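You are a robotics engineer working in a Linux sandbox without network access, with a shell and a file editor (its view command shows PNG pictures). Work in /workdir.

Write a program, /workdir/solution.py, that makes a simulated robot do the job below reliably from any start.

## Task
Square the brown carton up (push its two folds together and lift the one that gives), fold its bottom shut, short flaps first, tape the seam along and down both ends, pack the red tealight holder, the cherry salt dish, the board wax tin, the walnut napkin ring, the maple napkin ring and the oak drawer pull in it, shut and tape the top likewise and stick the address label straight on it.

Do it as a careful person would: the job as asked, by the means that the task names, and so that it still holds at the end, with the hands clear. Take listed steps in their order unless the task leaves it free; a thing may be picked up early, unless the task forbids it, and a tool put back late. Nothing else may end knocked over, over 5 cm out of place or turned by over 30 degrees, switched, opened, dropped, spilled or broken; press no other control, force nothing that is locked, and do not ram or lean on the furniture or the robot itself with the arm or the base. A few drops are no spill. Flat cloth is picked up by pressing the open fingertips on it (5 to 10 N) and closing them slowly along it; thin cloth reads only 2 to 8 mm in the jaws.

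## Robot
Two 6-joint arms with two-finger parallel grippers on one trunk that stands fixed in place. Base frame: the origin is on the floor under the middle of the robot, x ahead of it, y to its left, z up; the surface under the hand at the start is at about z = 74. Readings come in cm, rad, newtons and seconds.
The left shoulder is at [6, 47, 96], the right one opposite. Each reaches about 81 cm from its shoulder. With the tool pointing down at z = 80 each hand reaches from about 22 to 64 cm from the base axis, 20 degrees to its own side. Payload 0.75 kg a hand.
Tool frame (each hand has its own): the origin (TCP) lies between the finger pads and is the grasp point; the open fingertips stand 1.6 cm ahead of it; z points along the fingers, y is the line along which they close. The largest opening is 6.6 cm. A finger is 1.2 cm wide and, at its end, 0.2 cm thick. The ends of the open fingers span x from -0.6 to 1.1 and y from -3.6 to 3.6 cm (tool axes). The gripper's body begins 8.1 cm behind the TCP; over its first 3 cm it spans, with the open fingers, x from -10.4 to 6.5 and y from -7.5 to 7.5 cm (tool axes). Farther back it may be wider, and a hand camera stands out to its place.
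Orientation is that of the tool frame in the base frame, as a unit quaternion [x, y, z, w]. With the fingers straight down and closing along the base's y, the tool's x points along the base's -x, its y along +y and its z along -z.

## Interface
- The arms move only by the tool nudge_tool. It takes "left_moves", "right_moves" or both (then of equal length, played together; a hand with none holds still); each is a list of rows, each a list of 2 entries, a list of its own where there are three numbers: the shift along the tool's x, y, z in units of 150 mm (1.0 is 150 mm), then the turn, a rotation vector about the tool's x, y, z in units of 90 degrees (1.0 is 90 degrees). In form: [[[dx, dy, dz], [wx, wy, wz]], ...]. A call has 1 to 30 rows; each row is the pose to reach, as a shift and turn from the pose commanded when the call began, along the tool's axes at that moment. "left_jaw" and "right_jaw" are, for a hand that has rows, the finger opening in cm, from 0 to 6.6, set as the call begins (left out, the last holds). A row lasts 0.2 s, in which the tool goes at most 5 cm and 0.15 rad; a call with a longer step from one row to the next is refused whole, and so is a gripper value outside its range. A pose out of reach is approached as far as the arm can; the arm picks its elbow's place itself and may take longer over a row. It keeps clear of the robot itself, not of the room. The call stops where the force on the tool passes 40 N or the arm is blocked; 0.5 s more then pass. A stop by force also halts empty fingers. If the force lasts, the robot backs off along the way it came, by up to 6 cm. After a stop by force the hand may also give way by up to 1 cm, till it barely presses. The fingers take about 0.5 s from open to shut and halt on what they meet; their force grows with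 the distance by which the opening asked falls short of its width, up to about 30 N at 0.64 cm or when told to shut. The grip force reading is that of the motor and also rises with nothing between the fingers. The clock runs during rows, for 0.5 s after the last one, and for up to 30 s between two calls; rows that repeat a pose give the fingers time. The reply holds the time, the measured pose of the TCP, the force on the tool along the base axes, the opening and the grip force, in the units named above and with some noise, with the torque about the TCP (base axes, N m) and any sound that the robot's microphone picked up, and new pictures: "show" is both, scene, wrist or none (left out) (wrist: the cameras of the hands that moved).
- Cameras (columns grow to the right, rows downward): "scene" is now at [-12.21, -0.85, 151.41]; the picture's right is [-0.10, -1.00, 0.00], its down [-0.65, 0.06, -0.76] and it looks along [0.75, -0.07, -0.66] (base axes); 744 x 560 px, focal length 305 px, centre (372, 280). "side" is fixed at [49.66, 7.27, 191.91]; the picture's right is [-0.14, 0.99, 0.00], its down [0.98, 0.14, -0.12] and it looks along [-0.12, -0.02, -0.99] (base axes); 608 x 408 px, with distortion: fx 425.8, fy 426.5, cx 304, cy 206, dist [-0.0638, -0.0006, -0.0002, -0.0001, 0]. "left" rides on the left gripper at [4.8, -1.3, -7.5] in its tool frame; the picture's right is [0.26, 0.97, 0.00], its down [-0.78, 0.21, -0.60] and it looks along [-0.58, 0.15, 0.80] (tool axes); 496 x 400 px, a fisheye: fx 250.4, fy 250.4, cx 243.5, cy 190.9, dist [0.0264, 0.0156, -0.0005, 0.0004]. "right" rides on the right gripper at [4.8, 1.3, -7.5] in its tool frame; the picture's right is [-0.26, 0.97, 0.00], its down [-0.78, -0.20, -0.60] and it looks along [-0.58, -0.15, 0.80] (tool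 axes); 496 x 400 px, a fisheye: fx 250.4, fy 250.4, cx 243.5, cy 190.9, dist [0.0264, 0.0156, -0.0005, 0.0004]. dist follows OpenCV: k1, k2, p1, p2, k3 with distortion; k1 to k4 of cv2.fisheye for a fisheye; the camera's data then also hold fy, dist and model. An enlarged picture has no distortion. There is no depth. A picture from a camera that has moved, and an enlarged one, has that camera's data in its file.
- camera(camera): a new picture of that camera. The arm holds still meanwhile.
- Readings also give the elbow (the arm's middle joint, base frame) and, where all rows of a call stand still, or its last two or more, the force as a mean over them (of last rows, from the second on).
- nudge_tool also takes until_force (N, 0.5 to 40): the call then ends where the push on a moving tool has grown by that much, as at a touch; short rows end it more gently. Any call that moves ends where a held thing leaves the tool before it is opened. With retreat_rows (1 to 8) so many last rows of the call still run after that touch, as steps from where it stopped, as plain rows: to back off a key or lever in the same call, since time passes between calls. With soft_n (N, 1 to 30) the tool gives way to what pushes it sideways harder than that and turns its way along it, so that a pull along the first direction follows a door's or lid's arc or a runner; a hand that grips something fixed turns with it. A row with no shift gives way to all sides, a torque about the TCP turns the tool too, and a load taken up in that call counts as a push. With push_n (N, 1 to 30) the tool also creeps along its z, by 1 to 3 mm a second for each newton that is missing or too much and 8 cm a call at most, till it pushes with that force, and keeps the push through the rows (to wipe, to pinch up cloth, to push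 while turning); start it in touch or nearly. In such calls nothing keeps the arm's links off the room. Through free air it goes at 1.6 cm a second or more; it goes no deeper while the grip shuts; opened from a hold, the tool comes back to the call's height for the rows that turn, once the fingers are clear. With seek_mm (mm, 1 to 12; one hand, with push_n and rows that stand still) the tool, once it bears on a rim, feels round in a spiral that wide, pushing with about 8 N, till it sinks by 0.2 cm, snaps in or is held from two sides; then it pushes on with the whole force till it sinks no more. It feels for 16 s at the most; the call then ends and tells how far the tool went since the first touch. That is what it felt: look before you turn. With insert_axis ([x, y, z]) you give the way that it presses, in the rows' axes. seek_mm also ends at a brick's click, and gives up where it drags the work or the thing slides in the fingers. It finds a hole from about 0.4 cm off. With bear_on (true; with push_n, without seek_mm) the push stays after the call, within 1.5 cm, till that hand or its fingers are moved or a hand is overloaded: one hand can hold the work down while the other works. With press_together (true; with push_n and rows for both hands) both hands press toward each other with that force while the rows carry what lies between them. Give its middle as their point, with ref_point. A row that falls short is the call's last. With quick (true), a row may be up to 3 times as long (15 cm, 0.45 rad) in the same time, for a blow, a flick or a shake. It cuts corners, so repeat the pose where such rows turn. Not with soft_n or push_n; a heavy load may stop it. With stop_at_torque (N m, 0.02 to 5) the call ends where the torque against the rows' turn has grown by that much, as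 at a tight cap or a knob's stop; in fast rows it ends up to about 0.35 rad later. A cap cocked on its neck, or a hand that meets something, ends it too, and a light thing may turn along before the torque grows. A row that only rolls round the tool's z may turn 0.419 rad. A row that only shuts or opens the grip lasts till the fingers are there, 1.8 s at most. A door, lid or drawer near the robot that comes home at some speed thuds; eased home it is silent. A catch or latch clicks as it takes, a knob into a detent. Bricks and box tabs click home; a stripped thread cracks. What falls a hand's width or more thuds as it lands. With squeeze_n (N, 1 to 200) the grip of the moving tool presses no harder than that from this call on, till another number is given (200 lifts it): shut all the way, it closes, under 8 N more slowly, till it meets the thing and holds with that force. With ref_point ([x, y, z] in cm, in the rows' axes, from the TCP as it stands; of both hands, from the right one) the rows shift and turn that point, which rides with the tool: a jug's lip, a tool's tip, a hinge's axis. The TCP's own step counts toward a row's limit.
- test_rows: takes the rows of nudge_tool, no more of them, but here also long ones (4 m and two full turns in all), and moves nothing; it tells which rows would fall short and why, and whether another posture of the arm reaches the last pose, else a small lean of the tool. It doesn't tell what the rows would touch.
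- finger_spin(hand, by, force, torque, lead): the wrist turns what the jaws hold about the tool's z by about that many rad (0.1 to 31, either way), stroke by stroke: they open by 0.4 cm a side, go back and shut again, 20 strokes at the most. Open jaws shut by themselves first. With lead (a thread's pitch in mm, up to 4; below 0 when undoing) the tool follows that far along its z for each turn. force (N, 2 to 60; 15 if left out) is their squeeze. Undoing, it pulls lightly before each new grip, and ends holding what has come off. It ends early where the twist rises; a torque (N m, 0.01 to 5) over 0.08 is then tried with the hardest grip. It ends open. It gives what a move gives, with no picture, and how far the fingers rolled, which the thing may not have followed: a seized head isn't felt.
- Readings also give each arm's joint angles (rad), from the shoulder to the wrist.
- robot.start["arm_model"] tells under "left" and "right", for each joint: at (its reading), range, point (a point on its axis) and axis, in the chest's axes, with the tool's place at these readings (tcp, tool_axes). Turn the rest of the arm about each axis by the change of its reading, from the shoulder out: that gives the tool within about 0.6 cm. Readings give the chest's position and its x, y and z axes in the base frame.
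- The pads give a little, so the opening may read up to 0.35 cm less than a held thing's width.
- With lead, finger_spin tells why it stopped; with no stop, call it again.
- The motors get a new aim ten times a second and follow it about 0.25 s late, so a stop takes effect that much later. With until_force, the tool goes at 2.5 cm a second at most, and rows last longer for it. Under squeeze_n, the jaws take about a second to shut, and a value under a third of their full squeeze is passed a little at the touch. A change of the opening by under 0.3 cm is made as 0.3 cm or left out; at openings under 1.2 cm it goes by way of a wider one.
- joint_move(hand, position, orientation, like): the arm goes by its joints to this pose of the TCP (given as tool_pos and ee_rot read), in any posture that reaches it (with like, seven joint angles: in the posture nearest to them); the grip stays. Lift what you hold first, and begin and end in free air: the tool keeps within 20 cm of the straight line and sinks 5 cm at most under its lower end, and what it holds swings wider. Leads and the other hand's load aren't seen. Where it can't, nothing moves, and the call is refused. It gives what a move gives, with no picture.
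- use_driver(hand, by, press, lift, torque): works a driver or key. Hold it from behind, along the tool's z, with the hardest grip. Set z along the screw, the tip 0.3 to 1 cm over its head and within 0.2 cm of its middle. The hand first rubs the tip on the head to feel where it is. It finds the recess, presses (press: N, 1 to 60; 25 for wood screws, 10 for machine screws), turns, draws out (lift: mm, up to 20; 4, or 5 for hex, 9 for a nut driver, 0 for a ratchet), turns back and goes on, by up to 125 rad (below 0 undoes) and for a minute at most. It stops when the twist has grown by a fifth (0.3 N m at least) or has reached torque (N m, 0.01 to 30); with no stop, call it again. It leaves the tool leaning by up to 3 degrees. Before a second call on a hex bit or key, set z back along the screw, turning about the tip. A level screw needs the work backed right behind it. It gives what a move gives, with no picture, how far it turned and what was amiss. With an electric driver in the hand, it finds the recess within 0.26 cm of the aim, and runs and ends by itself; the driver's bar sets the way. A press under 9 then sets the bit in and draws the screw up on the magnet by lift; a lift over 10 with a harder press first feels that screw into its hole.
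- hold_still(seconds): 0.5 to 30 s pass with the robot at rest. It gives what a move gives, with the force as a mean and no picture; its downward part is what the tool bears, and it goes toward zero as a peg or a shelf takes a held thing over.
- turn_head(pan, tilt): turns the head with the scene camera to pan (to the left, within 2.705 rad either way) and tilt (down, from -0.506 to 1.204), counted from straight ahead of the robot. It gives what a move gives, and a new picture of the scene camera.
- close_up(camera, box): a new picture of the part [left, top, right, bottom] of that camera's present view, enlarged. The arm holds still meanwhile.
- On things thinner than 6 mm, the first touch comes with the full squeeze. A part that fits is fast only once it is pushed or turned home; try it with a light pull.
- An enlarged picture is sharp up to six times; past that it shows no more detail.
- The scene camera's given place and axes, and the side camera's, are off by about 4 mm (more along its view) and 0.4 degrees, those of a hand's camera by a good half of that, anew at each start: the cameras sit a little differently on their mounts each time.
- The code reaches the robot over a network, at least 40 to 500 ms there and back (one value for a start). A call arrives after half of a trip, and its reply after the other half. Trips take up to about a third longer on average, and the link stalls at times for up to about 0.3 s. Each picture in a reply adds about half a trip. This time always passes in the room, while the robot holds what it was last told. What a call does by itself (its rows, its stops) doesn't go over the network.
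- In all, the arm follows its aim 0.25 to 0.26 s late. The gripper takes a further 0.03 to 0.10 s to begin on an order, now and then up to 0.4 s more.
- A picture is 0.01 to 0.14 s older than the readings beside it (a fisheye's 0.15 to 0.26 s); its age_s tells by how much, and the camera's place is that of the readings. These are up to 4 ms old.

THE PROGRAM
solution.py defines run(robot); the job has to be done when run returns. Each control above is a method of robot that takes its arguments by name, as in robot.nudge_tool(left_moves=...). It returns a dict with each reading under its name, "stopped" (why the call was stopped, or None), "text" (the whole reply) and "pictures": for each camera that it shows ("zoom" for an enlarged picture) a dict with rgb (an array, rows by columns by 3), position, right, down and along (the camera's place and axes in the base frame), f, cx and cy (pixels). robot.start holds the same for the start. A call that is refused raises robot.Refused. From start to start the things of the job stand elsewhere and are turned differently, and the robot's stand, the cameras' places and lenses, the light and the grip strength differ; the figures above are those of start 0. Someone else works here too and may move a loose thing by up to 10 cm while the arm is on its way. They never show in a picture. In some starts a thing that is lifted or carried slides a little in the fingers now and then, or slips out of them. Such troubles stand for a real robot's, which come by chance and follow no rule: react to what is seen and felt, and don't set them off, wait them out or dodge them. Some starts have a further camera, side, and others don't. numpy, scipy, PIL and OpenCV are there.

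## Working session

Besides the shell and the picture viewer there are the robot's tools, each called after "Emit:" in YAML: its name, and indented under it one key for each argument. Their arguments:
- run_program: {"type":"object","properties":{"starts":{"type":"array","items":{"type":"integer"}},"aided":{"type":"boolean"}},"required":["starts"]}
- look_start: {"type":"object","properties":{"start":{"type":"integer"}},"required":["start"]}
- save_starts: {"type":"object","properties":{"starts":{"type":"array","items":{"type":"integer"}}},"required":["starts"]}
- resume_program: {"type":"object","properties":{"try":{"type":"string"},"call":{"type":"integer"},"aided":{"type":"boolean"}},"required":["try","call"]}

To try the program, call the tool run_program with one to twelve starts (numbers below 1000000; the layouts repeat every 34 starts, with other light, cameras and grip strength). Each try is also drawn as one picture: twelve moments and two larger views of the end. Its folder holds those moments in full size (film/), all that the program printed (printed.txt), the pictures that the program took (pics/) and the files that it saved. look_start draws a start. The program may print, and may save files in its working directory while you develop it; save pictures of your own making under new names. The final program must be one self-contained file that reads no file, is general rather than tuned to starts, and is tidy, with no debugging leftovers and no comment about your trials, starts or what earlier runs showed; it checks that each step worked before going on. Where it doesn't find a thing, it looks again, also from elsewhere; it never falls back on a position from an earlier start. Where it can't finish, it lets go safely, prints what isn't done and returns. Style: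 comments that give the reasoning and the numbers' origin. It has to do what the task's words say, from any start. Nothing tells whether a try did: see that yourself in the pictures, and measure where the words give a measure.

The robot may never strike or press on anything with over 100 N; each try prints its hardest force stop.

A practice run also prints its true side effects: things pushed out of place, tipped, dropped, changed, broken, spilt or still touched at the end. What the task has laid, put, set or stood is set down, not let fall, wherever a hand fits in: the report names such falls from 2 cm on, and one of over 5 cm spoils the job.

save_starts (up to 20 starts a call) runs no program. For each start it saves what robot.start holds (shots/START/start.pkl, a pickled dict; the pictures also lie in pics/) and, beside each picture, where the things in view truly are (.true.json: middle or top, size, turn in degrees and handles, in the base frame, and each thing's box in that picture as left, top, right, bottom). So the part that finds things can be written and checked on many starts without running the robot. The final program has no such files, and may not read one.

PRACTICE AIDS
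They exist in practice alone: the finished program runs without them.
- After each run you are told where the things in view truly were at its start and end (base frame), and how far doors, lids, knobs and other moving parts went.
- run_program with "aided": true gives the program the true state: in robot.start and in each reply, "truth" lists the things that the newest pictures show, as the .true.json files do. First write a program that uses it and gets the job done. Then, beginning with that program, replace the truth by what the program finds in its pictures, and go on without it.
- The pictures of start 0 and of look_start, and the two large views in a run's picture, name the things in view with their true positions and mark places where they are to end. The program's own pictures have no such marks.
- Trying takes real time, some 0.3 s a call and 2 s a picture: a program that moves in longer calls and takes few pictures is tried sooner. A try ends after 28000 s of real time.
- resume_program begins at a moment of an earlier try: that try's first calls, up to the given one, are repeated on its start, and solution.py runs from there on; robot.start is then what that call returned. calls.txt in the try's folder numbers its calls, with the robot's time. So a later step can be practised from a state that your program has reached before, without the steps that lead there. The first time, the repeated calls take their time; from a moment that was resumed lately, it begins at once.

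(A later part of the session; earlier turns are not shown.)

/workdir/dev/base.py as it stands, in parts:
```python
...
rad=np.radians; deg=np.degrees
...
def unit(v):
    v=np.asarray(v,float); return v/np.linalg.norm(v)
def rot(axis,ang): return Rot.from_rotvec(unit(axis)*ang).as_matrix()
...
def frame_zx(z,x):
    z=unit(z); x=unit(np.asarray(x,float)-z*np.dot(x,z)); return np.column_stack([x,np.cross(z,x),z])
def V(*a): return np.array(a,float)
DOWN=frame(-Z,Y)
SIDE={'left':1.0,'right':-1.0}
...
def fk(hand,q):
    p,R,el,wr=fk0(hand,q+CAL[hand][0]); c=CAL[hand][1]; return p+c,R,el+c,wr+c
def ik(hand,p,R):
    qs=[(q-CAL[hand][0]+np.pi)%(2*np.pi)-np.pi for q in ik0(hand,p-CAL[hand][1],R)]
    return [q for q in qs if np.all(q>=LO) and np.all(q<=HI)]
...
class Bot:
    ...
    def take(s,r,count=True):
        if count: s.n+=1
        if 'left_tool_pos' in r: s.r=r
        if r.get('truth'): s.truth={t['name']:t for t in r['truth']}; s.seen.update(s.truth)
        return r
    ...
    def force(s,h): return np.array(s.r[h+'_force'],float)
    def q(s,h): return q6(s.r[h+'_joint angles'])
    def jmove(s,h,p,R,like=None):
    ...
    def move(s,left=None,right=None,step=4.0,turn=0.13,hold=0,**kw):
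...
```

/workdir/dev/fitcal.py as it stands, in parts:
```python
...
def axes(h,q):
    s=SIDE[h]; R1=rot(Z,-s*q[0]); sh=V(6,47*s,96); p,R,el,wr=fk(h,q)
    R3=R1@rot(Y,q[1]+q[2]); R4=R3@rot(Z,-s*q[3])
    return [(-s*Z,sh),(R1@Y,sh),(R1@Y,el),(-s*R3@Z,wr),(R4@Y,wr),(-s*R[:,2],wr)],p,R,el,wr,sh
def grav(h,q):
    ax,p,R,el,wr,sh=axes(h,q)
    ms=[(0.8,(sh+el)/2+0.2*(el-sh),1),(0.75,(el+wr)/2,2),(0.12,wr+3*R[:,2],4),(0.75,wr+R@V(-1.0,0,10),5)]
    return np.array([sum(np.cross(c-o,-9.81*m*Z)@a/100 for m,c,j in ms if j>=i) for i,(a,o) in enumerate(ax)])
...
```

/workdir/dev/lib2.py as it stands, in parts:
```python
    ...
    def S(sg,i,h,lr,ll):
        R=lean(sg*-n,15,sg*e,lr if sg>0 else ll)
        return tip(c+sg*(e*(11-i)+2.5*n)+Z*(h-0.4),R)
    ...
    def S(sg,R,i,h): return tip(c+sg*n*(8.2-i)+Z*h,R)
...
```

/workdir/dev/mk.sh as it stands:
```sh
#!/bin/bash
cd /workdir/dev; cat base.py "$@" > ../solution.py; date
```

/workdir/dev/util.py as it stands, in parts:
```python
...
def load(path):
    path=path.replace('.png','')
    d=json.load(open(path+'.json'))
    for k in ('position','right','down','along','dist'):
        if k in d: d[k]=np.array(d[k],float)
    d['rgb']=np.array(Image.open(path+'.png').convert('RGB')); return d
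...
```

Emit:
resume_program:
  try: "039_start27"
  call: 75
  aided: true

```text
start 27: the program ran to its end; ended at 228 s after 26 calls; force stops 0; side effects: carton back bottom is still touched; carton front bottom is still touched; order gun is still touched; picture: runs/046_start27/film.png
truly, at the start (base frame, cm): brown carton middle [37.0, 18.4, 74.2], turned -89.0 degrees; red tealight holder middle [51.9, 47.2, 76.9], turned -100.0 degrees; brown carton inside top [32.6, 18.3, 82.3], turned -89.0 degrees; cherry salt dish middle [33.2, 41.6, 76.7], turned -100.0 degrees; board wax tin middle [50.4, 38.6, 76.3], turned -100.0 degrees; walnut napkin ring middle [34.8, 50.3, 76.7], turned -100.0 degrees; maple napkin ring middle [41.8, 40.1, 76.7], turned -100.0 degrees; oak drawer pull middle [43.4, 48.7, 76.9], turned -100.0 degrees; address label middle [49.7, -41.0, 81.5], turned -90.0 degrees; brown carton back bottom flap middle [28.3, 2.2, 75.1], turned to 0.0 degrees (shut 90.0, open 0.0); brown carton back wall middle [37.4, 2.4, 75.1], turned to 178.0 degrees (shut 90.0, open 0.0); brown carton back top flap middle [46.5, 2.6, 75.1], turned to 0.0 degrees (shut 90.0, open 0.0); brown carton front bottom flap middle [27.9, 18.2, 74.2], turned to 0.0 degrees (shut 90.0, open 0.0); brown carton left bottom flap middle [28.2, 21.2, 74.8], turned to 0.0 degrees (shut 90.0, open 0.0); brown carton left wall middle [37.0, 21.4, 74.8], turned to 2.0 degrees (shut 90.0, open 0.0); brown carton front top flap middle [46.2, 18.6, 74.2], turned to 0.0 degrees (shut 90.0, open 0.0)
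truly, at the end (base frame, cm): brown carton middle [35.0, -10.5, 87.1], turned -24.0 degrees; red tealight holder middle [51.9, 47.2, 76.9], turned -100.0 degrees; brown carton inside top [38.3, -3.0, 91.6], turned -24.0 degrees; cherry salt dish middle [33.2, 41.6, 76.7], turned -100.0 degrees; board wax tin middle [50.4, 38.6, 76.3], turned -100.0 degrees; walnut napkin ring middle [34.8, 50.3, 76.7], turned -100.0 degrees; maple napkin ring middle [41.8, 40.1, 76.7], turned -100.0 degrees; oak drawer pull middle [43.4, 48.7, 76.9], turned -100.0 degrees; address label middle [49.7, -41.0, 81.5], turned -90.0 degrees; brown carton left bottom flap middle [31.7, 0.0, 91.8], turned to 90.0 degrees (shut 90.0, open 0.0); brown carton left wall middle [28.0, 1.6, 87.1], turned to 90.5 degrees (shut 90.0, open 0.0); brown carton front bottom flap middle [36.6, -6.7, 92.2], turned to 89.6 degrees (shut 90.0, open 0.0); brown carton back bottom flap middle [39.8, 0.9, 92.2], turned to 90.3 degrees (shut 90.0, open 0.0); red tape gun middle [44.7, -5.3, 104.7], turned -29.0 degrees; brown carton back wall middle [41.4, 4.6, 87.1], turned to 89.5 degrees (shut 90.0, open 0.0); brown carton right bottom flap middle [44.7, -5.8, 91.8], turned to 90.0 degrees (shut 90.0, open 0.0)
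truly, parts that move: brown carton back bottom flap turns from 90 (shut) to 0 (open) degrees: 0 at the start, 0 to 90.3 on the way, 90.3 at the end; brown carton back wall turns from 90 (shut) to 0 (open) degrees: 178 at the start, 89.5 to 178 on the way, 89.5 at the end; brown carton back top flap turns from 90 (shut) to 0 (open) degrees: 0 at the start, 0 to 0 on the way, 0 at the end; brown carton front bottom flap turns from 90 (shut) to 0 (open) degrees: 0 at the start, 0 to 89.6 on the way, 89.6 at the end; brown carton left bottom flap turns from 90 (shut) to 0 (open) degrees: 0 at the start, 0 to 90 on the way, 90 at the end; brown carton left wall turns from 90 (shut) to 0 (open) degrees: 2 at the start, 2 to 90.5 on the way, 90.5 at the end; brown carton front top flap turns from 90 (shut) to 0 (open) degrees: 0 at the start, 0 to 2.1 on the way, 2.1 at the end; brown carton right bottom flap turns from 90 (shut) to 0 (open) degrees: 89.8 at the start, 89.8 to 90 on the way, 90 at the end
```

```bash
cd /workdir; dev/L; rm -f /tmp/m.png; python3 dev/util.py 2 700 'g*.png'
```

```text
runs/046_start27
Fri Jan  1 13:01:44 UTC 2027
[38.67 -2.6  92.3 ] [ 0.93 -0.37  0.  ]
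[8] gripped | r p=37.3,-28.8,76.1 e=-0.1,-0.1,-0.2 F=-1,0,3 w=2.17
  grip TCP in gun frame [-19.72  -3.45   0.77] slant 30 yaw -1 w 2.17 M [-0.14, -0.36, -0.17]
  up 2 TCP in gun frame [-19.63  -3.3    0.65] slant 26 yaw -3 w 2.17 M [-0.1, -0.02, 0.0]
  up 5 TCP in gun frame [-19.87  -3.42   0.66] slant 26 yaw -2 w 2.17 M [-0.03, 0.06, 0.07]
  up 10 TCP in gun frame [-20.04  -3.45   0.77] slant 31 yaw -1 w 2.17 M [-0.07, 0.17, -0.07]
[14] above | l p=31.5,0.7,100.5 e=-0.2,0.5,-1.0 F=-2,4,-1 w=6.58 | C [35.6, -10.2, 87.1] yaw -22 tilt 90 bB=50 fB=52
[15] hold | l p=31.7,-0.1,94.4 e=0.0,-0.3,0.9 F=-1,-0,10 w=6.48 | C [35.5, -10.2, 87.1] yaw -22 tilt 90 bB=88 fB=87
   TCP in gun frame [-20.05  -3.25   0.82] slant 31 yaw -2 w 2.17 M [0.11, -0.09, -0.05]
[16] pre roller 16.1,-0.9,-6.0 p 105 lean -2 | l p=31.7,-0.0,94.3 e=0.0,-0.3,0.8 F=-0,-1,10 w=6.48 | r p=61.5,-11.2,104.7 e=-0.1,-0.1,-2.1 F=-9,-4,-5 w=2.17 | C [35.5, -10.2, 87.1] yaw -22 tilt 90 bB=89 fB=88
[17] pre roller 14.6,-1.1,-8.1 p 107 lean -3 | l p=31.7,-0.0,94.3 e=0.0,-0.3,0.8 F=-0,-1,10 w=6.48 | r p=60.9,-10.6,102.3 e=0.4,-0.0,-4.0 F=10,4,-4 w=2.17 | C [35.5, -10.2, 87.1] yaw -22 tilt 90 bB=89 fB=88
[19] wall roller 12.7,-1.5,-8.3 p 103 lean -2 | l p=31.7,-0.0,94.2 e=0.0,-0.2,0.7 F=-1,-0,10 w=6.48 | r p=57.4,-10.2,102.8 e=-0.3,-0.8,-3.5 F=12,3,-4 w=2.17 | C [35.5, -10.2, 87.1] yaw -22 tilt 90 bB=90 fB=89
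  text: heard: rip
[21] up roller 12.6,-1.1,-4.5 p 96 lean -1 | l p=31.7,-0.0,94.2 e=0.0,-0.2,0.7 F=-2,0,10 w=6.48 | r p=55.3,-9.1,107.5 e=-2.4,0.3,-4.3 F=6,-2,-7 w=2.32 | C [35.5, -10.2, 87.1] yaw -22 tilt 90 bB=90 fB=89
  text: heard: rip, rip
[23] over roller 12.4,-0.8,-1.2 p 75 lean -2 | l p=31.6,-0.1,94.2 e=-0.1,-0.4,0.6 F=-2,-0,12 w=6.5 | r p=48.1,-5.9,111.4 e=-2.1,0.5,-3.4 F=12,2,-3 w=2.46 | C [35.3, -10.3, 87.2] yaw -23 tilt 90 bB=90 fB=90
[24] top roller 13.1,-0.1,-1.1 p 45 lean -1 | l p=31.4,-0.2,94.2 e=-0.3,-0.5,0.6 F=-1,-1,12 w=6.5 | r p=39.9,-2.4,107.7 e=0.1,-0.2,-7.3 F=12,1,4 w=2.86 | C [35.0, -10.5, 87.1] yaw -24 tilt 90 bB=90 fB=90
   TCP in gun frame [-20.1   -3.32   0.72] slant 28 yaw -21 w 2.86 M [-0.51, -1.86, 0.24]
4
```

View /tmp/m.png

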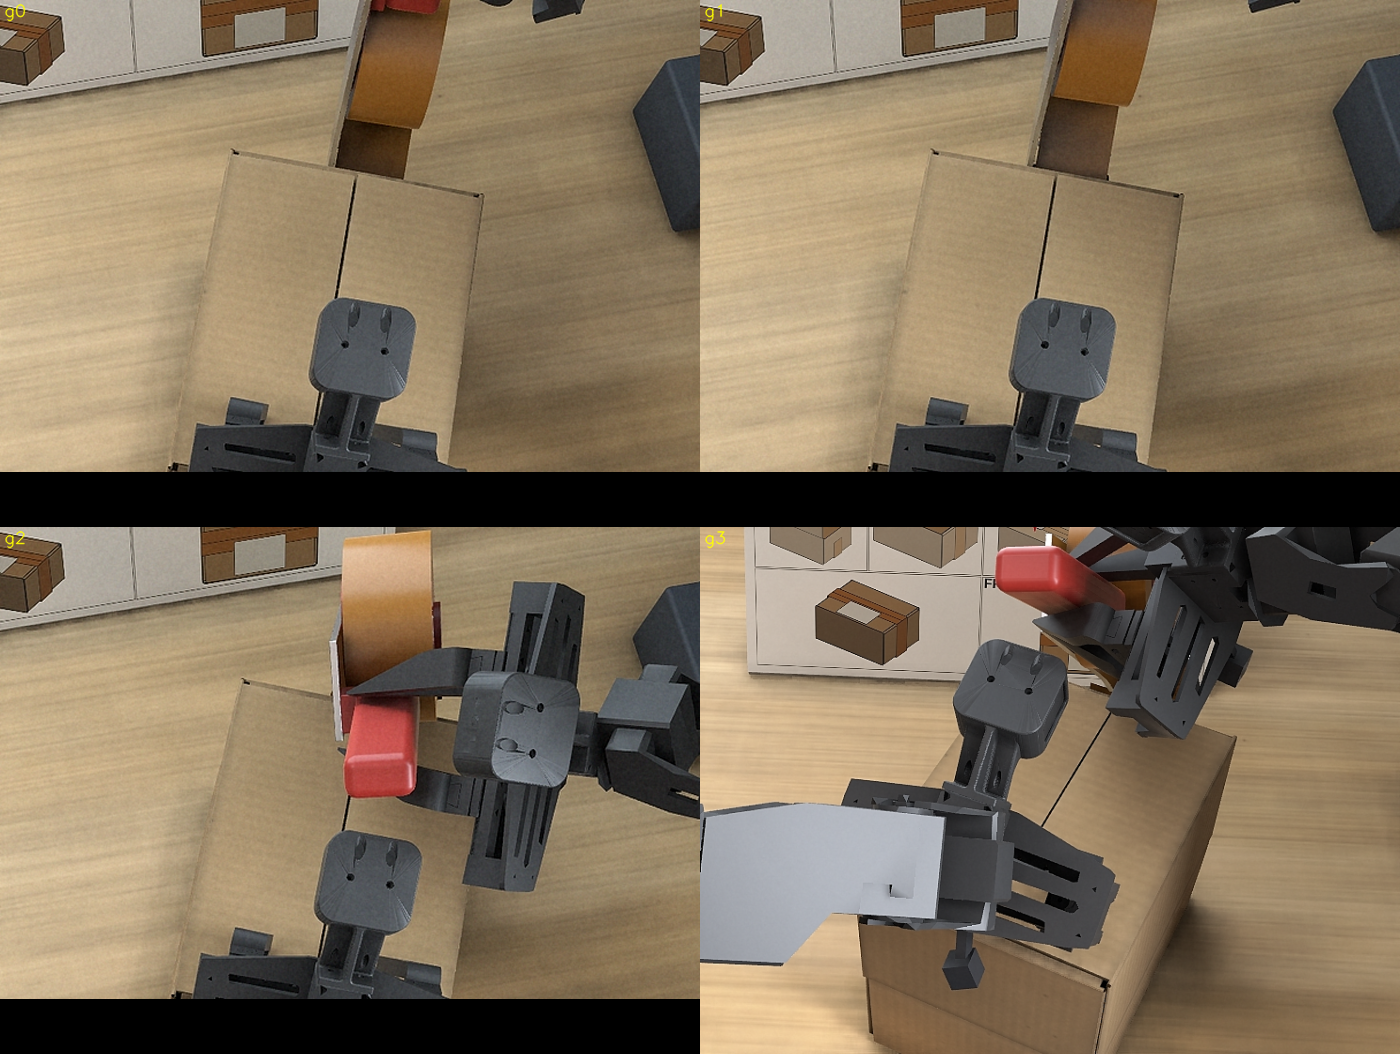

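```bash
cd /workdir/dev
cat > e16.py <<'E'
def run(robot):
    b=Bot(robot); rng=np.random.default_rng(2); out=[]
    for h in SIDE:
        s=SIDE[h]; o='right' if h=='left' else 'left'
        b.jmove(o,V(30,-s*35,105),DOWN)
        for P,t in [(V(28,s*30,100),10),(V(40,s*15,100),30),(V(45,-s*5,104),65),(V(35,s*20,118),60),(V(42,s*2,90),30)]:
            d=unit(V(P[0]-6,P[1]-47*s,0)); R=rot(Z,s*0.3)@frame_zx(-Z*np.cos(rad(t))+d*np.sin(rad(t)),-d)
            q0=min(ik(h,P,R),key=lambda q:abs(q[3])); b.jmove(h,P,R,q0); q=q0.copy()
            for k in range(14):
                sg=rng.choice([-1,1],6); sg=np.where(np.abs(q+sg*0.06-q0)>0.13,-sg,sg); q1=q+sg*0.06
                b.move(**{h:[fk(h,q+(q1-q)*j/3)[:2] for j in (1,2,3)]})
                rec=dict(h=h,qc=q1,sg=sg,q=b.q(h),F=b.force(h),M=V(*b.r[h+'_moment']))
                if k%5==4:
                    b.take(robot.hold_still(seconds=3)); rec.update(q2=b.q(h),F2=b.force(h),M2=V(*b.r[h+'_moment']))
                out.append(rec); q=q1
    pickle.dump(out,open('fr.pkl','wb'))
E
./mk.sh e16.py; python3 mock.py 43 0
```

```text
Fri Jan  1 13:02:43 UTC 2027
mock ok
```

Emit:
run_program:
  starts: [27,3,110]

```text
start 27: the program ran to its end; ended at 281 s after 172 calls; force stops 0; side effects: none; picture: runs/047_start27/film.png
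truly, at the start (base frame, cm): brown carton middle [37.0, 18.4, 74.2], turned -89.0 degrees; red tealight holder middle [51.9, 47.2, 76.9], turned -100.0 degrees; brown carton inside top [32.6, 18.3, 82.3], turned -89.0 degrees; cherry salt dish middle [33.2, 41.6, 76.7], turned -100.0 degrees; board wax tin middle [50.4, 38.6, 76.3], turned -100.0 degrees; walnut napkin ring middle [34.8, 50.3, 76.7], turned -100.0 degrees; maple napkin ring middle [41.8, 40.1, 76.7], turned -100.0 degrees; oak drawer pull middle [43.4, 48.7, 76.9], turned -100.0 degrees; address label middle [49.7, -41.0, 81.5], turned -90.0 degrees; brown carton back bottom flap middle [28.3, 2.2, 75.1], turned to 0.0 degrees (shut 90.0, open 0.0); brown carton back wall middle [37.4, 2.4, 75.1], turned to 178.0 degrees (shut 90.0, open 0.0); brown carton back top flap middle [46.5, 2.6, 75.1], turned to 0.0 degrees (shut 90.0, open 0.0); brown carton front bottom flap middle [27.9, 18.2, 74.2], turned to 0.0 degrees (shut 90.0, open 0.0); brown carton left bottom flap middle [28.2, 21.2, 74.8], turned to 0.0 degrees (shut 90.0, open 0.0); brown carton left wall middle [37.0, 21.4, 74.8], turned to 2.0 degrees (shut 90.0, open 0.0); brown carton front top flap middle [46.2, 18.6, 74.2], turned to 0.0 degrees (shut 90.0, open 0.0)
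truly, at the end (base frame, cm): brown carton middle [37.0, 18.4, 74.2], turned -89.0 degrees; red tealight holder middle [51.9, 47.2, 76.9], turned -100.0 degrees; brown carton inside top [32.6, 18.3, 82.3], turned -89.0 degrees; cherry salt dish middle [33.2, 41.6, 76.7], turned -100.0 degrees; board wax tin middle [50.4, 38.6, 76.3], turned -100.0 degrees; walnut napkin ring middle [34.8, 50.3, 76.7], turned -100.0 degrees; maple napkin ring middle [41.8, 40.1, 76.7], turned -100.0 degrees; oak drawer pull middle [43.4, 48.7, 76.9], turned -100.0 degrees; address label middle [49.7, -41.0, 81.5], turned -90.0 degrees; brown carton back wall middle [37.4, 2.4, 75.1], turned to 178.0 degrees (shut 90.0, open 0.0); brown carton back top flap middle [46.5, 2.6, 75.1], turned to 0.0 degrees (shut 90.0, open 0.0); brown carton back bottom flap middle [28.3, 2.2, 75.1], turned to 0.0 degrees (shut 90.0, open 0.0); brown carton front top flap middle [46.2, 18.6, 74.2], turned to 0.0 degrees (shut 90.0, open 0.0); brown carton left wall middle [37.0, 21.4, 74.8], turned to 2.0 degrees (shut 90.0, open 0.0); brown carton front bottom flap middle [27.9, 18.2, 74.2], turned to 0.0 degrees (shut 90.0, open 0.0); brown carton left top flap middle [45.7, 21.6, 74.8], turned to 0.0 degrees (shut 90.0, open 0.0)
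truly, parts that move: brown carton back bottom flap turns from 90 (shut) to 0 (open) degrees: 0 at the start, 0 to 0 on the way, 0 at the end; brown carton back wall turns from 90 (shut) to 0 (open) degrees: 178 at the start, 178 to 178 on the way, 178 at the end; brown carton back top flap turns from 90 (shut) to 0 (open) degrees: 0 at the start, 0 to 0 on the way, 0 at the end; brown carton front bottom flap turns from 90 (shut) to 0 (open) degrees: 0 at the start, 0 to 0 on the way, 0 at the end; brown carton left bottom flap turns from 90 (shut) to 0 (open) degrees: 0 at the start, 0 to 0 on the way, 0 at the end; brown carton left wall turns from 90 (shut) to 0 (open) degrees: 2 at the start, 2 to 2 on the way, 2 at the end; brown carton front top flap turns from 90 (shut) to 0 (open) degrees: 0 at the start, 0 to 0 on the way, 0 at the end; brown carton left top flap turns from 90 (shut) to 0 (open) degrees: 0 at the start, 0 to 0 on the way, 0 at the end

start 3: the program ran to its end; ended at 283 s after 172 calls; force stops 0; side effects: none; picture: runs/047_start3/film.png
truly, at the start (base frame, cm): brown carton middle [33.4, 4.9, 74.2], turned -77.0 degrees; red tealight holder middle [37.6, 45.4, 76.9], turned -5.0 degrees; brown carton inside top [29.0, 3.9, 82.3], turned -77.0 degrees; cherry salt dish middle [44.7, 27.3, 76.7], turned -5.0 degrees; board wax tin middle [46.4, 44.6, 76.3], turned -5.0 degrees; walnut napkin ring middle [36.0, 28.1, 76.7], turned -5.0 degrees; maple napkin ring middle [45.5, 36.0, 76.7], turned -5.0 degrees; oak drawer pull middle [36.8, 36.8, 76.9], turned -5.0 degrees; address label middle [45.7, -47.4, 81.5], turned -115.0 degrees; order board middle [41.2, 36.4, 74.6], turned -5.0 degrees; brown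 carton front bottom flap middle [24.5, 2.8, 74.2], turned to 0.0 degrees (shut 90.0, open 0.0); brown carton left bottom flap middle [24.2, 5.8, 74.8], turned to 0.0 degrees (shut 90.0, open 0.0); brown carton left wall middle [32.7, 7.8, 74.8], turned to 2.0 degrees (shut 90.0, open 0.0); brown carton back bottom flap middle [28.1, -12.8, 75.1], turned to 0.0 degrees (shut 90.0, open 0.0); brown carton back wall middle [37.0, -10.7, 75.1], turned to 178.0 degrees (shut 90.0, open 0.0); brown carton left top flap middle [41.2, 9.8, 74.8], turned to 0.0 degrees (shut 90.0, open 0.0)
truly, at the end (base frame, cm): brown carton middle [33.4, 4.9, 74.2], turned -77.0 degrees; red tealight holder middle [37.6, 45.4, 76.9], turned -5.0 degrees; brown carton inside top [29.0, 3.9, 82.3], turned -77.0 degrees; cherry salt dish middle [44.7, 27.3, 76.7], turned -5.0 degrees; board wax tin middle [46.4, 44.6, 76.3], turned -5.0 degrees; walnut napkin ring middle [36.0, 28.1, 76.7], turned -5.0 degrees; maple napkin ring middle [45.5, 36.0, 76.7], turned -5.0 degrees; oak drawer pull middle [36.8, 36.8, 76.9], turned -5.0 degrees; address label middle [45.7, -47.4, 81.5], turned -115.0 degrees; brown carton left top flap middle [41.2, 9.8, 74.8], turned to 0.0 degrees (shut 90.0, open 0.0); brown carton front top flap middle [42.3, 6.9, 74.2], turned to 0.0 degrees (shut 90.0, open 0.0); brown carton left wall middle [32.7, 7.8, 74.8], turned to 2.0 degrees (shut 90.0, open 0.0); brown carton back top flap middle [45.9, -8.6, 75.1], turned to 0.0 degrees (shut 90.0, open 0.0); brown carton back wall middle [37.0, -10.7, 75.1], turned to 178.0 degrees (shut 90.0, open 0.0); brown carton left bottom flap middle [24.2, 5.8, 74.8], turned to 0.0 degrees (shut 90.0, open 0.0); brown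 carton front bottom flap middle [24.5, 2.8, 74.2], turned to 0.0 degrees (shut 90.0, open 0.0)
truly, parts that move: brown carton front bottom flap turns from 90 (shut) to 0 (open) degrees: 0 at the start, 0 to 0 on the way, 0 at the end; brown carton left bottom flap turns from 90 (shut) to 0 (open) degrees: 0 at the start, 0 to 0 on the way, 0 at the end; brown carton left wall turns from 90 (shut) to 0 (open) degrees: 2 at the start, 2 to 2 on the way, 2 at the end; brown carton back bottom flap turns from 90 (shut) to 0 (open) degrees: 0 at the start, 0 to 0 on the way, 0 at the end; brown carton back wall turns from 90 (shut) to 0 (open) degrees: 178 at the start, 178 to 178 on the way, 178 at the end; brown carton left top flap turns from 90 (shut) to 0 (open) degrees: 0 at the start, 0 to 0 on the way, 0 at the end; brown carton front top flap turns from 90 (shut) to 0 (open) degrees: 0 at the start, 0 to 0 on the way, 0 at the end; brown carton back top flap turns from 90 (shut) to 0 (open) degrees: 0 at the start, 0 to 0 on the way, 0 at the end

start 110: the program ran to its end; ended at 281 s after 172 calls; force stops 0; side effects: none; picture: runs/047_start110/film.png
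truly, at the start (base frame, cm): brown carton middle [49.3, 10.0, 74.2], turned -88.0 degrees; red tealight holder middle [44.8, 30.5, 76.9], turned 137.0 degrees; brown carton inside top [44.9, 9.8, 82.3], turned -88.0 degrees; cherry salt dish middle [50.1, 49.3, 76.7], turned 137.0 degrees; board wax tin middle [38.4, 36.5, 76.3], turned 137.0 degrees; walnut napkin ring middle [56.6, 43.3, 76.7], turned 137.0 degrees; maple napkin ring middle [44.2, 42.9, 76.7], turned 137.0 degrees; oak drawer pull middle [50.7, 36.9, 76.9], turned 137.0 degrees; address label middle [60.2, -42.4, 81.5], turned -100.0 degrees; order board middle [47.5, 39.9, 74.6], turned 137.0 degrees; brown carton back bottom flap middle [40.8, -6.4, 75.1], turned to 0.0 degrees (shut 90.0, open 0.0); brown carton front bottom flap middle [40.2, 9.6, 74.2], turned to 0.0 degrees (shut 90.0, open 0.0); brown carton left bottom flap middle [40.5, 12.7, 74.8], turned to 0.0 degrees (shut 90.0, open 0.0); brown carton back wall middle [49.9, -6.0, 75.1], turned to 178.0 degrees (shut 90.0, open 0.0); brown carton left wall middle [49.2, 13.0, 74.8], turned to 2.0 degrees (shut 90.0, open 0.0); red tape gun middle [48.1, -23.5, 76.9], turned 2.0 degrees
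truly, at the end (base frame, cm): brown carton middle [49.3, 10.0, 74.2], turned -88.0 degrees; red tealight holder middle [44.8, 30.5, 76.9], turned 137.0 degrees; brown carton inside top [44.9, 9.8, 82.3], turned -88.0 degrees; cherry salt dish middle [50.1, 49.3, 76.7], turned 137.0 degrees; board wax tin middle [38.4, 36.5, 76.3], turned 137.0 degrees; walnut napkin ring middle [56.6, 43.3, 76.7], turned 137.0 degrees; maple napkin ring middle [44.2, 42.9, 76.7], turned 137.0 degrees; oak drawer pull middle [50.7, 36.9, 76.9], turned 137.0 degrees; address label middle [60.2, -42.4, 81.5], turned -100.0 degrees; brown carton front bottom flap middle [40.2, 9.6, 74.2], turned to 0.0 degrees (shut 90.0, open 0.0); brown carton left bottom flap middle [40.5, 12.7, 74.8], turned to 0.0 degrees (shut 90.0, open 0.0); brown carton back bottom flap middle [40.8, -6.4, 75.1], turned to 0.0 degrees (shut 90.0, open 0.0); brown carton left wall middle [49.2, 13.0, 74.8], turned to 2.0 degrees (shut 90.0, open 0.0); brown carton back wall middle [49.9, -6.0, 75.1], turned to 178.0 degrees (shut 90.0, open 0.0); brown carton left top flap middle [58.0, 13.3, 74.8], turned to 0.0 degrees (shut 90.0, open 0.0); brown carton front top flap middle [58.5, 10.3, 74.2], turned to 0.0 degrees (shut 90.0, open 0.0)
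truly, parts that move: brown carton back bottom flap turns from 90 (shut) to 0 (open) degrees: 0 at the start, 0 to 0 on the way, 0 at the end; brown carton front bottom flap turns from 90 (shut) to 0 (open) degrees: 0 at the start, 0 to 0 on the way, 0 at the end; brown carton left bottom flap turns from 90 (shut) to 0 (open) degrees: 0 at the start, 0 to 0 on the way, 0 at the end; brown carton back wall turns from 90 (shut) to 0 (open) degrees: 178 at the start, 178 to 178 on the way, 178 at the end; brown carton left wall turns from 90 (shut) to 0 (open) degrees: 2 at the start, 2 to 2 on the way, 2 at the end; brown carton left top flap turns from 90 (shut) to 0 (open) degrees: 0 at the start, 0 to 0 on the way, 0 at the end; brown carton front top flap turns from 90 (shut) to 0 (open) degrees: 0 at the start, 0 to 0 on the way, 0 at the end; brown carton back top flap turns from 90 (shut) to 0 (open) degrees: 0 at the start, 0 to 0 on the way, 0 at the end
```

```bash
cd /workdir/dev; cat > fitfr.py <<'E'
from fitcal import *
import matplotlib; matplotlib.use('Agg')
E
cat > fitfr.py <<'E'
from fitcal import *
def tau(h,q,F,M):
    ax,p=axes(h,q)[:2]
    return np.array([a@(np.cross((p-o)/100,F)+M) for a,o in ax])
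if __name__=='__main__':
  for run in ['047_start27','047_start3','047_start110']:
    D=pickle.load(open(f'../runs/{run}/fr.pkl','rb'))
    for h in SIDE:
        d=[x for x in D if x['h']==h]
        E=np.array([x['q']-x['qc'] for x in d]); G=np.array([grav(h,x['q']) for x in d]); S=np.array([x['sg'] for x in d]); T=np.array([tau(h,x['q'],x['F'],x['M']) for x in d])
        cr=np.array([x['q2']-x['q'] for x in d if 'q2' in x]); print(run,h,'creep rms',deg(cr.std(0)))
        for j in range(6):
            A=np.c_[np.ones(len(E)),G[:,j],S[:,j],S[:,j]*np.abs(G[:,j])]; k=np.linalg.lstsq(A,deg(E[:,j]),rcond=None)[0]
            B=np.c_[E[:,j],G[:,j],np.ones(len(E))]; m=np.linalg.lstsq(B,T[:,j],rcond=None)[0]
            print(f'   j{j+1} e(deg)=[1,g,s,s|g|]',np.round(k,3).tolist(),'rms %.2f'%(A@k-deg(E[:,j])).std(),'  tau=[e,g,1]',m,'rms %.2f'%(B@m-T[:,j]).std())
E
python3 fitfr.py
```

```text
047_start27 left creep rms [0.07 0.1  0.11 0.17 0.14 0.21]
   j1 e(deg)=[1,g,s,s|g|] [-0.003, 0.0, -0.119, 0.0] rms 0.12   tau=[e,g,1] [5.99 0.   0.08] rms 0.31
   j2 e(deg)=[1,g,s,s|g|] [0.208, 0.137, -0.245, -0.078] rms 0.11   tau=[e,g,1] [41.68 -0.05 -0.21] rms 0.48
   j3 e(deg)=[1,g,s,s|g|] [0.401, -0.004, -0.465, -0.014] rms 0.17   tau=[e,g,1] [87.2   0.13 -1.04] rms 0.47
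   j4 e(deg)=[1,g,s,s|g|] [-0.089, 1.281, -0.168, -0.034] rms 0.25   tau=[e,g,1] [ 4.21 -0.02  0.01] rms 0.12
   j5 e(deg)=[1,g,s,s|g|] [0.055, 0.19, -0.222, -0.226] rms 0.16   tau=[e,g,1] [15.5   0.26 -0.18] rms 0.51
   j6 e(deg)=[1,g,s,s|g|] [-0.12, 8.412, -0.151, -14.391] rms 0.29   tau=[e,g,1] [ 1.64 -0.59  0.  ] rms 0.03
047_start27 right creep rms [0.02 0.1  0.14 0.12 0.16 0.13]
   j1 e(deg)=[1,g,s,s|g|] [-0.022, 0.0, -0.077, 0.0] rms 0.14   tau=[e,g,1] [1.67 0.   0.  ] rms 0.32
   j2 e(deg)=[1,g,s,s|g|] [0.162, 0.144, -0.233, -0.075] rms 0.10   tau=[e,g,1] [33.2  -0.03 -0.21] rms 0.50
   j3 e(deg)=[1,g,s,s|g|] [0.28, 0.029, -0.393, -0.03] rms 0.16   tau=[e,g,1] [92.71 -0.01 -0.6 ] rms 0.41
   j4 e(deg)=[1,g,s,s|g|] [-0.05, 1.106, -0.13, -0.322] rms 0.29   tau=[e,g,1] [ 3.57  0.07 -0.02] rms 0.11
   j5 e(deg)=[1,g,s,s|g|] [-0.039, 0.379, -0.335, 0.159] rms 0.19   tau=[e,g,1] [-0.59 -0.05 -0.03] rms 0.51
   j6 e(deg)=[1,g,s,s|g|] [-0.116, -15.529, -0.247, 24.147] rms 0.31   tau=[e,g,1] [ 0.64 -0.81  0.01] rms 0.03
047_start3 left creep rms [0.04 0.09 0.14 0.17 0.09 0.11]
   j1 e(deg)=[1,g,s,s|g|] [0.039, 0.0, -0.074, 0.0] rms 0.13   tau=[e,g,1] [6.65 0.   0.  ] rms 0.30
   j2 e(deg)=[1,g,s,s|g|] [0.286, 0.124, -0.22, -0.082] rms 0.15   tau=[e,g,1] [45.8  -0.07 -0.22] rms 0.42
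   j3 e(deg)=[1,g,s,s|g|] [0.227, 0.026, -0.921, 0.143] rms 0.23   tau=[e,g,1] [72.97 -0.05 -0.24] rms 0.50
   j4 e(deg)=[1,g,s,s|g|] [-0.081, 1.067, -0.228, 0.314] rms 0.28   tau=[e,g,1] [ 6.92 -0.12  0.01] rms 0.10
   j5 e(deg)=[1,g,s,s|g|] [0.064, 0.334, -0.29, 0.245] rms 0.23   tau=[e,g,1] [ 9.58  0.23 -0.18] rms 0.42
   j6 e(deg)=[1,g,s,s|g|] [-0.07, 5.263, -0.148, -14.023] rms 0.30   tau=[e,g,1] [ 0.09 -1.05  0.  ] rms 0.03
047_start3 right creep rms [0.09 0.07 0.16 0.31 0.15 0.41]
   j1 e(deg)=[1,g,s,s|g|] [-0.016, 0.0, -0.117, 0.0] rms 0.15   tau=[e,g,1] [ 4.62  0.   -0.04] rms 0.32
   j2 e(deg)=[1,g,s,s|g|] [0.142, 0.149, -0.217, -0.076] rms 0.13   tau=[e,g,1] [37.62 -0.03 -0.29] rms 0.47
   j3 e(deg)=[1,g,s,s|g|] [0.229, 0.034, -0.052, -0.108] rms 0.17   tau=[e,g,1] [100.02  -0.18   0.14] rms 0.42
   j4 e(deg)=[1,g,s,s|g|] [0.053, 0.481, -0.164, 0.172] rms 0.25   tau=[e,g,1] [ 1.28 -0.2   0.04] rms 0.11
   j5 e(deg)=[1,g,s,s|g|] [-0.107, 0.728, -0.191, -0.036] rms 0.16   tau=[e,g,1] [-10.17   0.27  -0.09] rms 0.54
   j6 e(deg)=[1,g,s,s|g|] [-0.128, -7.997, -0.083, 1.205] rms 0.30   tau=[e,g,1] [ 0.19 -0.51  0.  ] rms 0.03
047_start110 left creep rms [0.07 0.1  0.1  0.13 0.06 0.12]
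   j1 e(deg)=[1,g,s,s|g|] [-0.007, 0.0, -0.12, 0.0] rms 0.15   tau=[e,g,1] [20.83  0.    0.02] rms 0.32
   j2 e(deg)=[1,g,s,s|g|] [0.139, 0.149, -0.255, -0.072] rms 0.13   tau=[e,g,1] [38.43 -0.03 -0.28] rms 0.40
   j3 e(deg)=[1,g,s,s|g|] [0.901, -0.147, -0.164, -0.071] rms 0.24   tau=[e,g,1] [71.51  0.19 -1.1 ] rms 0.51
   j4 e(deg)=[1,g,s,s|g|] [-0.062, 1.438, -0.166, -0.006] rms 0.27   tau=[e,g,1] [ 2.71 -0.09  0.01] rms 0.11
   j5 e(deg)=[1,g,s,s|g|] [-0.005, 0.368, -0.17, -0.338] rms 0.22   tau=[e,g,1] [19.04  0.23 -0.17] rms 0.44
   j6 e(deg)=[1,g,s,s|g|] [-0.151, 16.255, -0.166, 0.534] rms 0.30   tau=[e,g,1] [ 0.47 -1.45 -0.  ] rms 0.03
047_start110 right creep rms [0.06 0.08 0.14 0.12 0.11 0.12]
   j1 e(deg)=[1,g,s,s|g|] [0.007, 0.0, -0.104, 0.0] rms 0.16   tau=[e,g,1] [7.81 0.   0.12] rms 0.36
   j2 e(deg)=[1,g,s,s|g|] [0.207, 0.137, -0.217, -0.084] rms 0.15   tau=[e,g,1] [37.2  -0.07 -0.06] rms 0.46
   j3 e(deg)=[1,g,s,s|g|] [1.094, -0.167, -0.643, 0.046] rms 0.23   tau=[e,g,1] [86.68  0.19 -1.4 ] rms 0.52
   j4 e(deg)=[1,g,s,s|g|] [-0.013, 0.644, -0.349, 0.425] rms 0.30   tau=[e,g,1] [ 3.85 -0.04  0.03] rms 0.12
   j5 e(deg)=[1,g,s,s|g|] [-0.079, 0.523, -0.285, 0.237] rms 0.23   tau=[e,g,1] [-2.74  0.13 -0.12] rms 0.53
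   j6 e(deg)=[1,g,s,s|g|] [-0.042, 5.745, -0.07, -16.199] rms 0.34   tau=[e,g,1] [-0.52 -0.62  0.  ] rms 0.03
```

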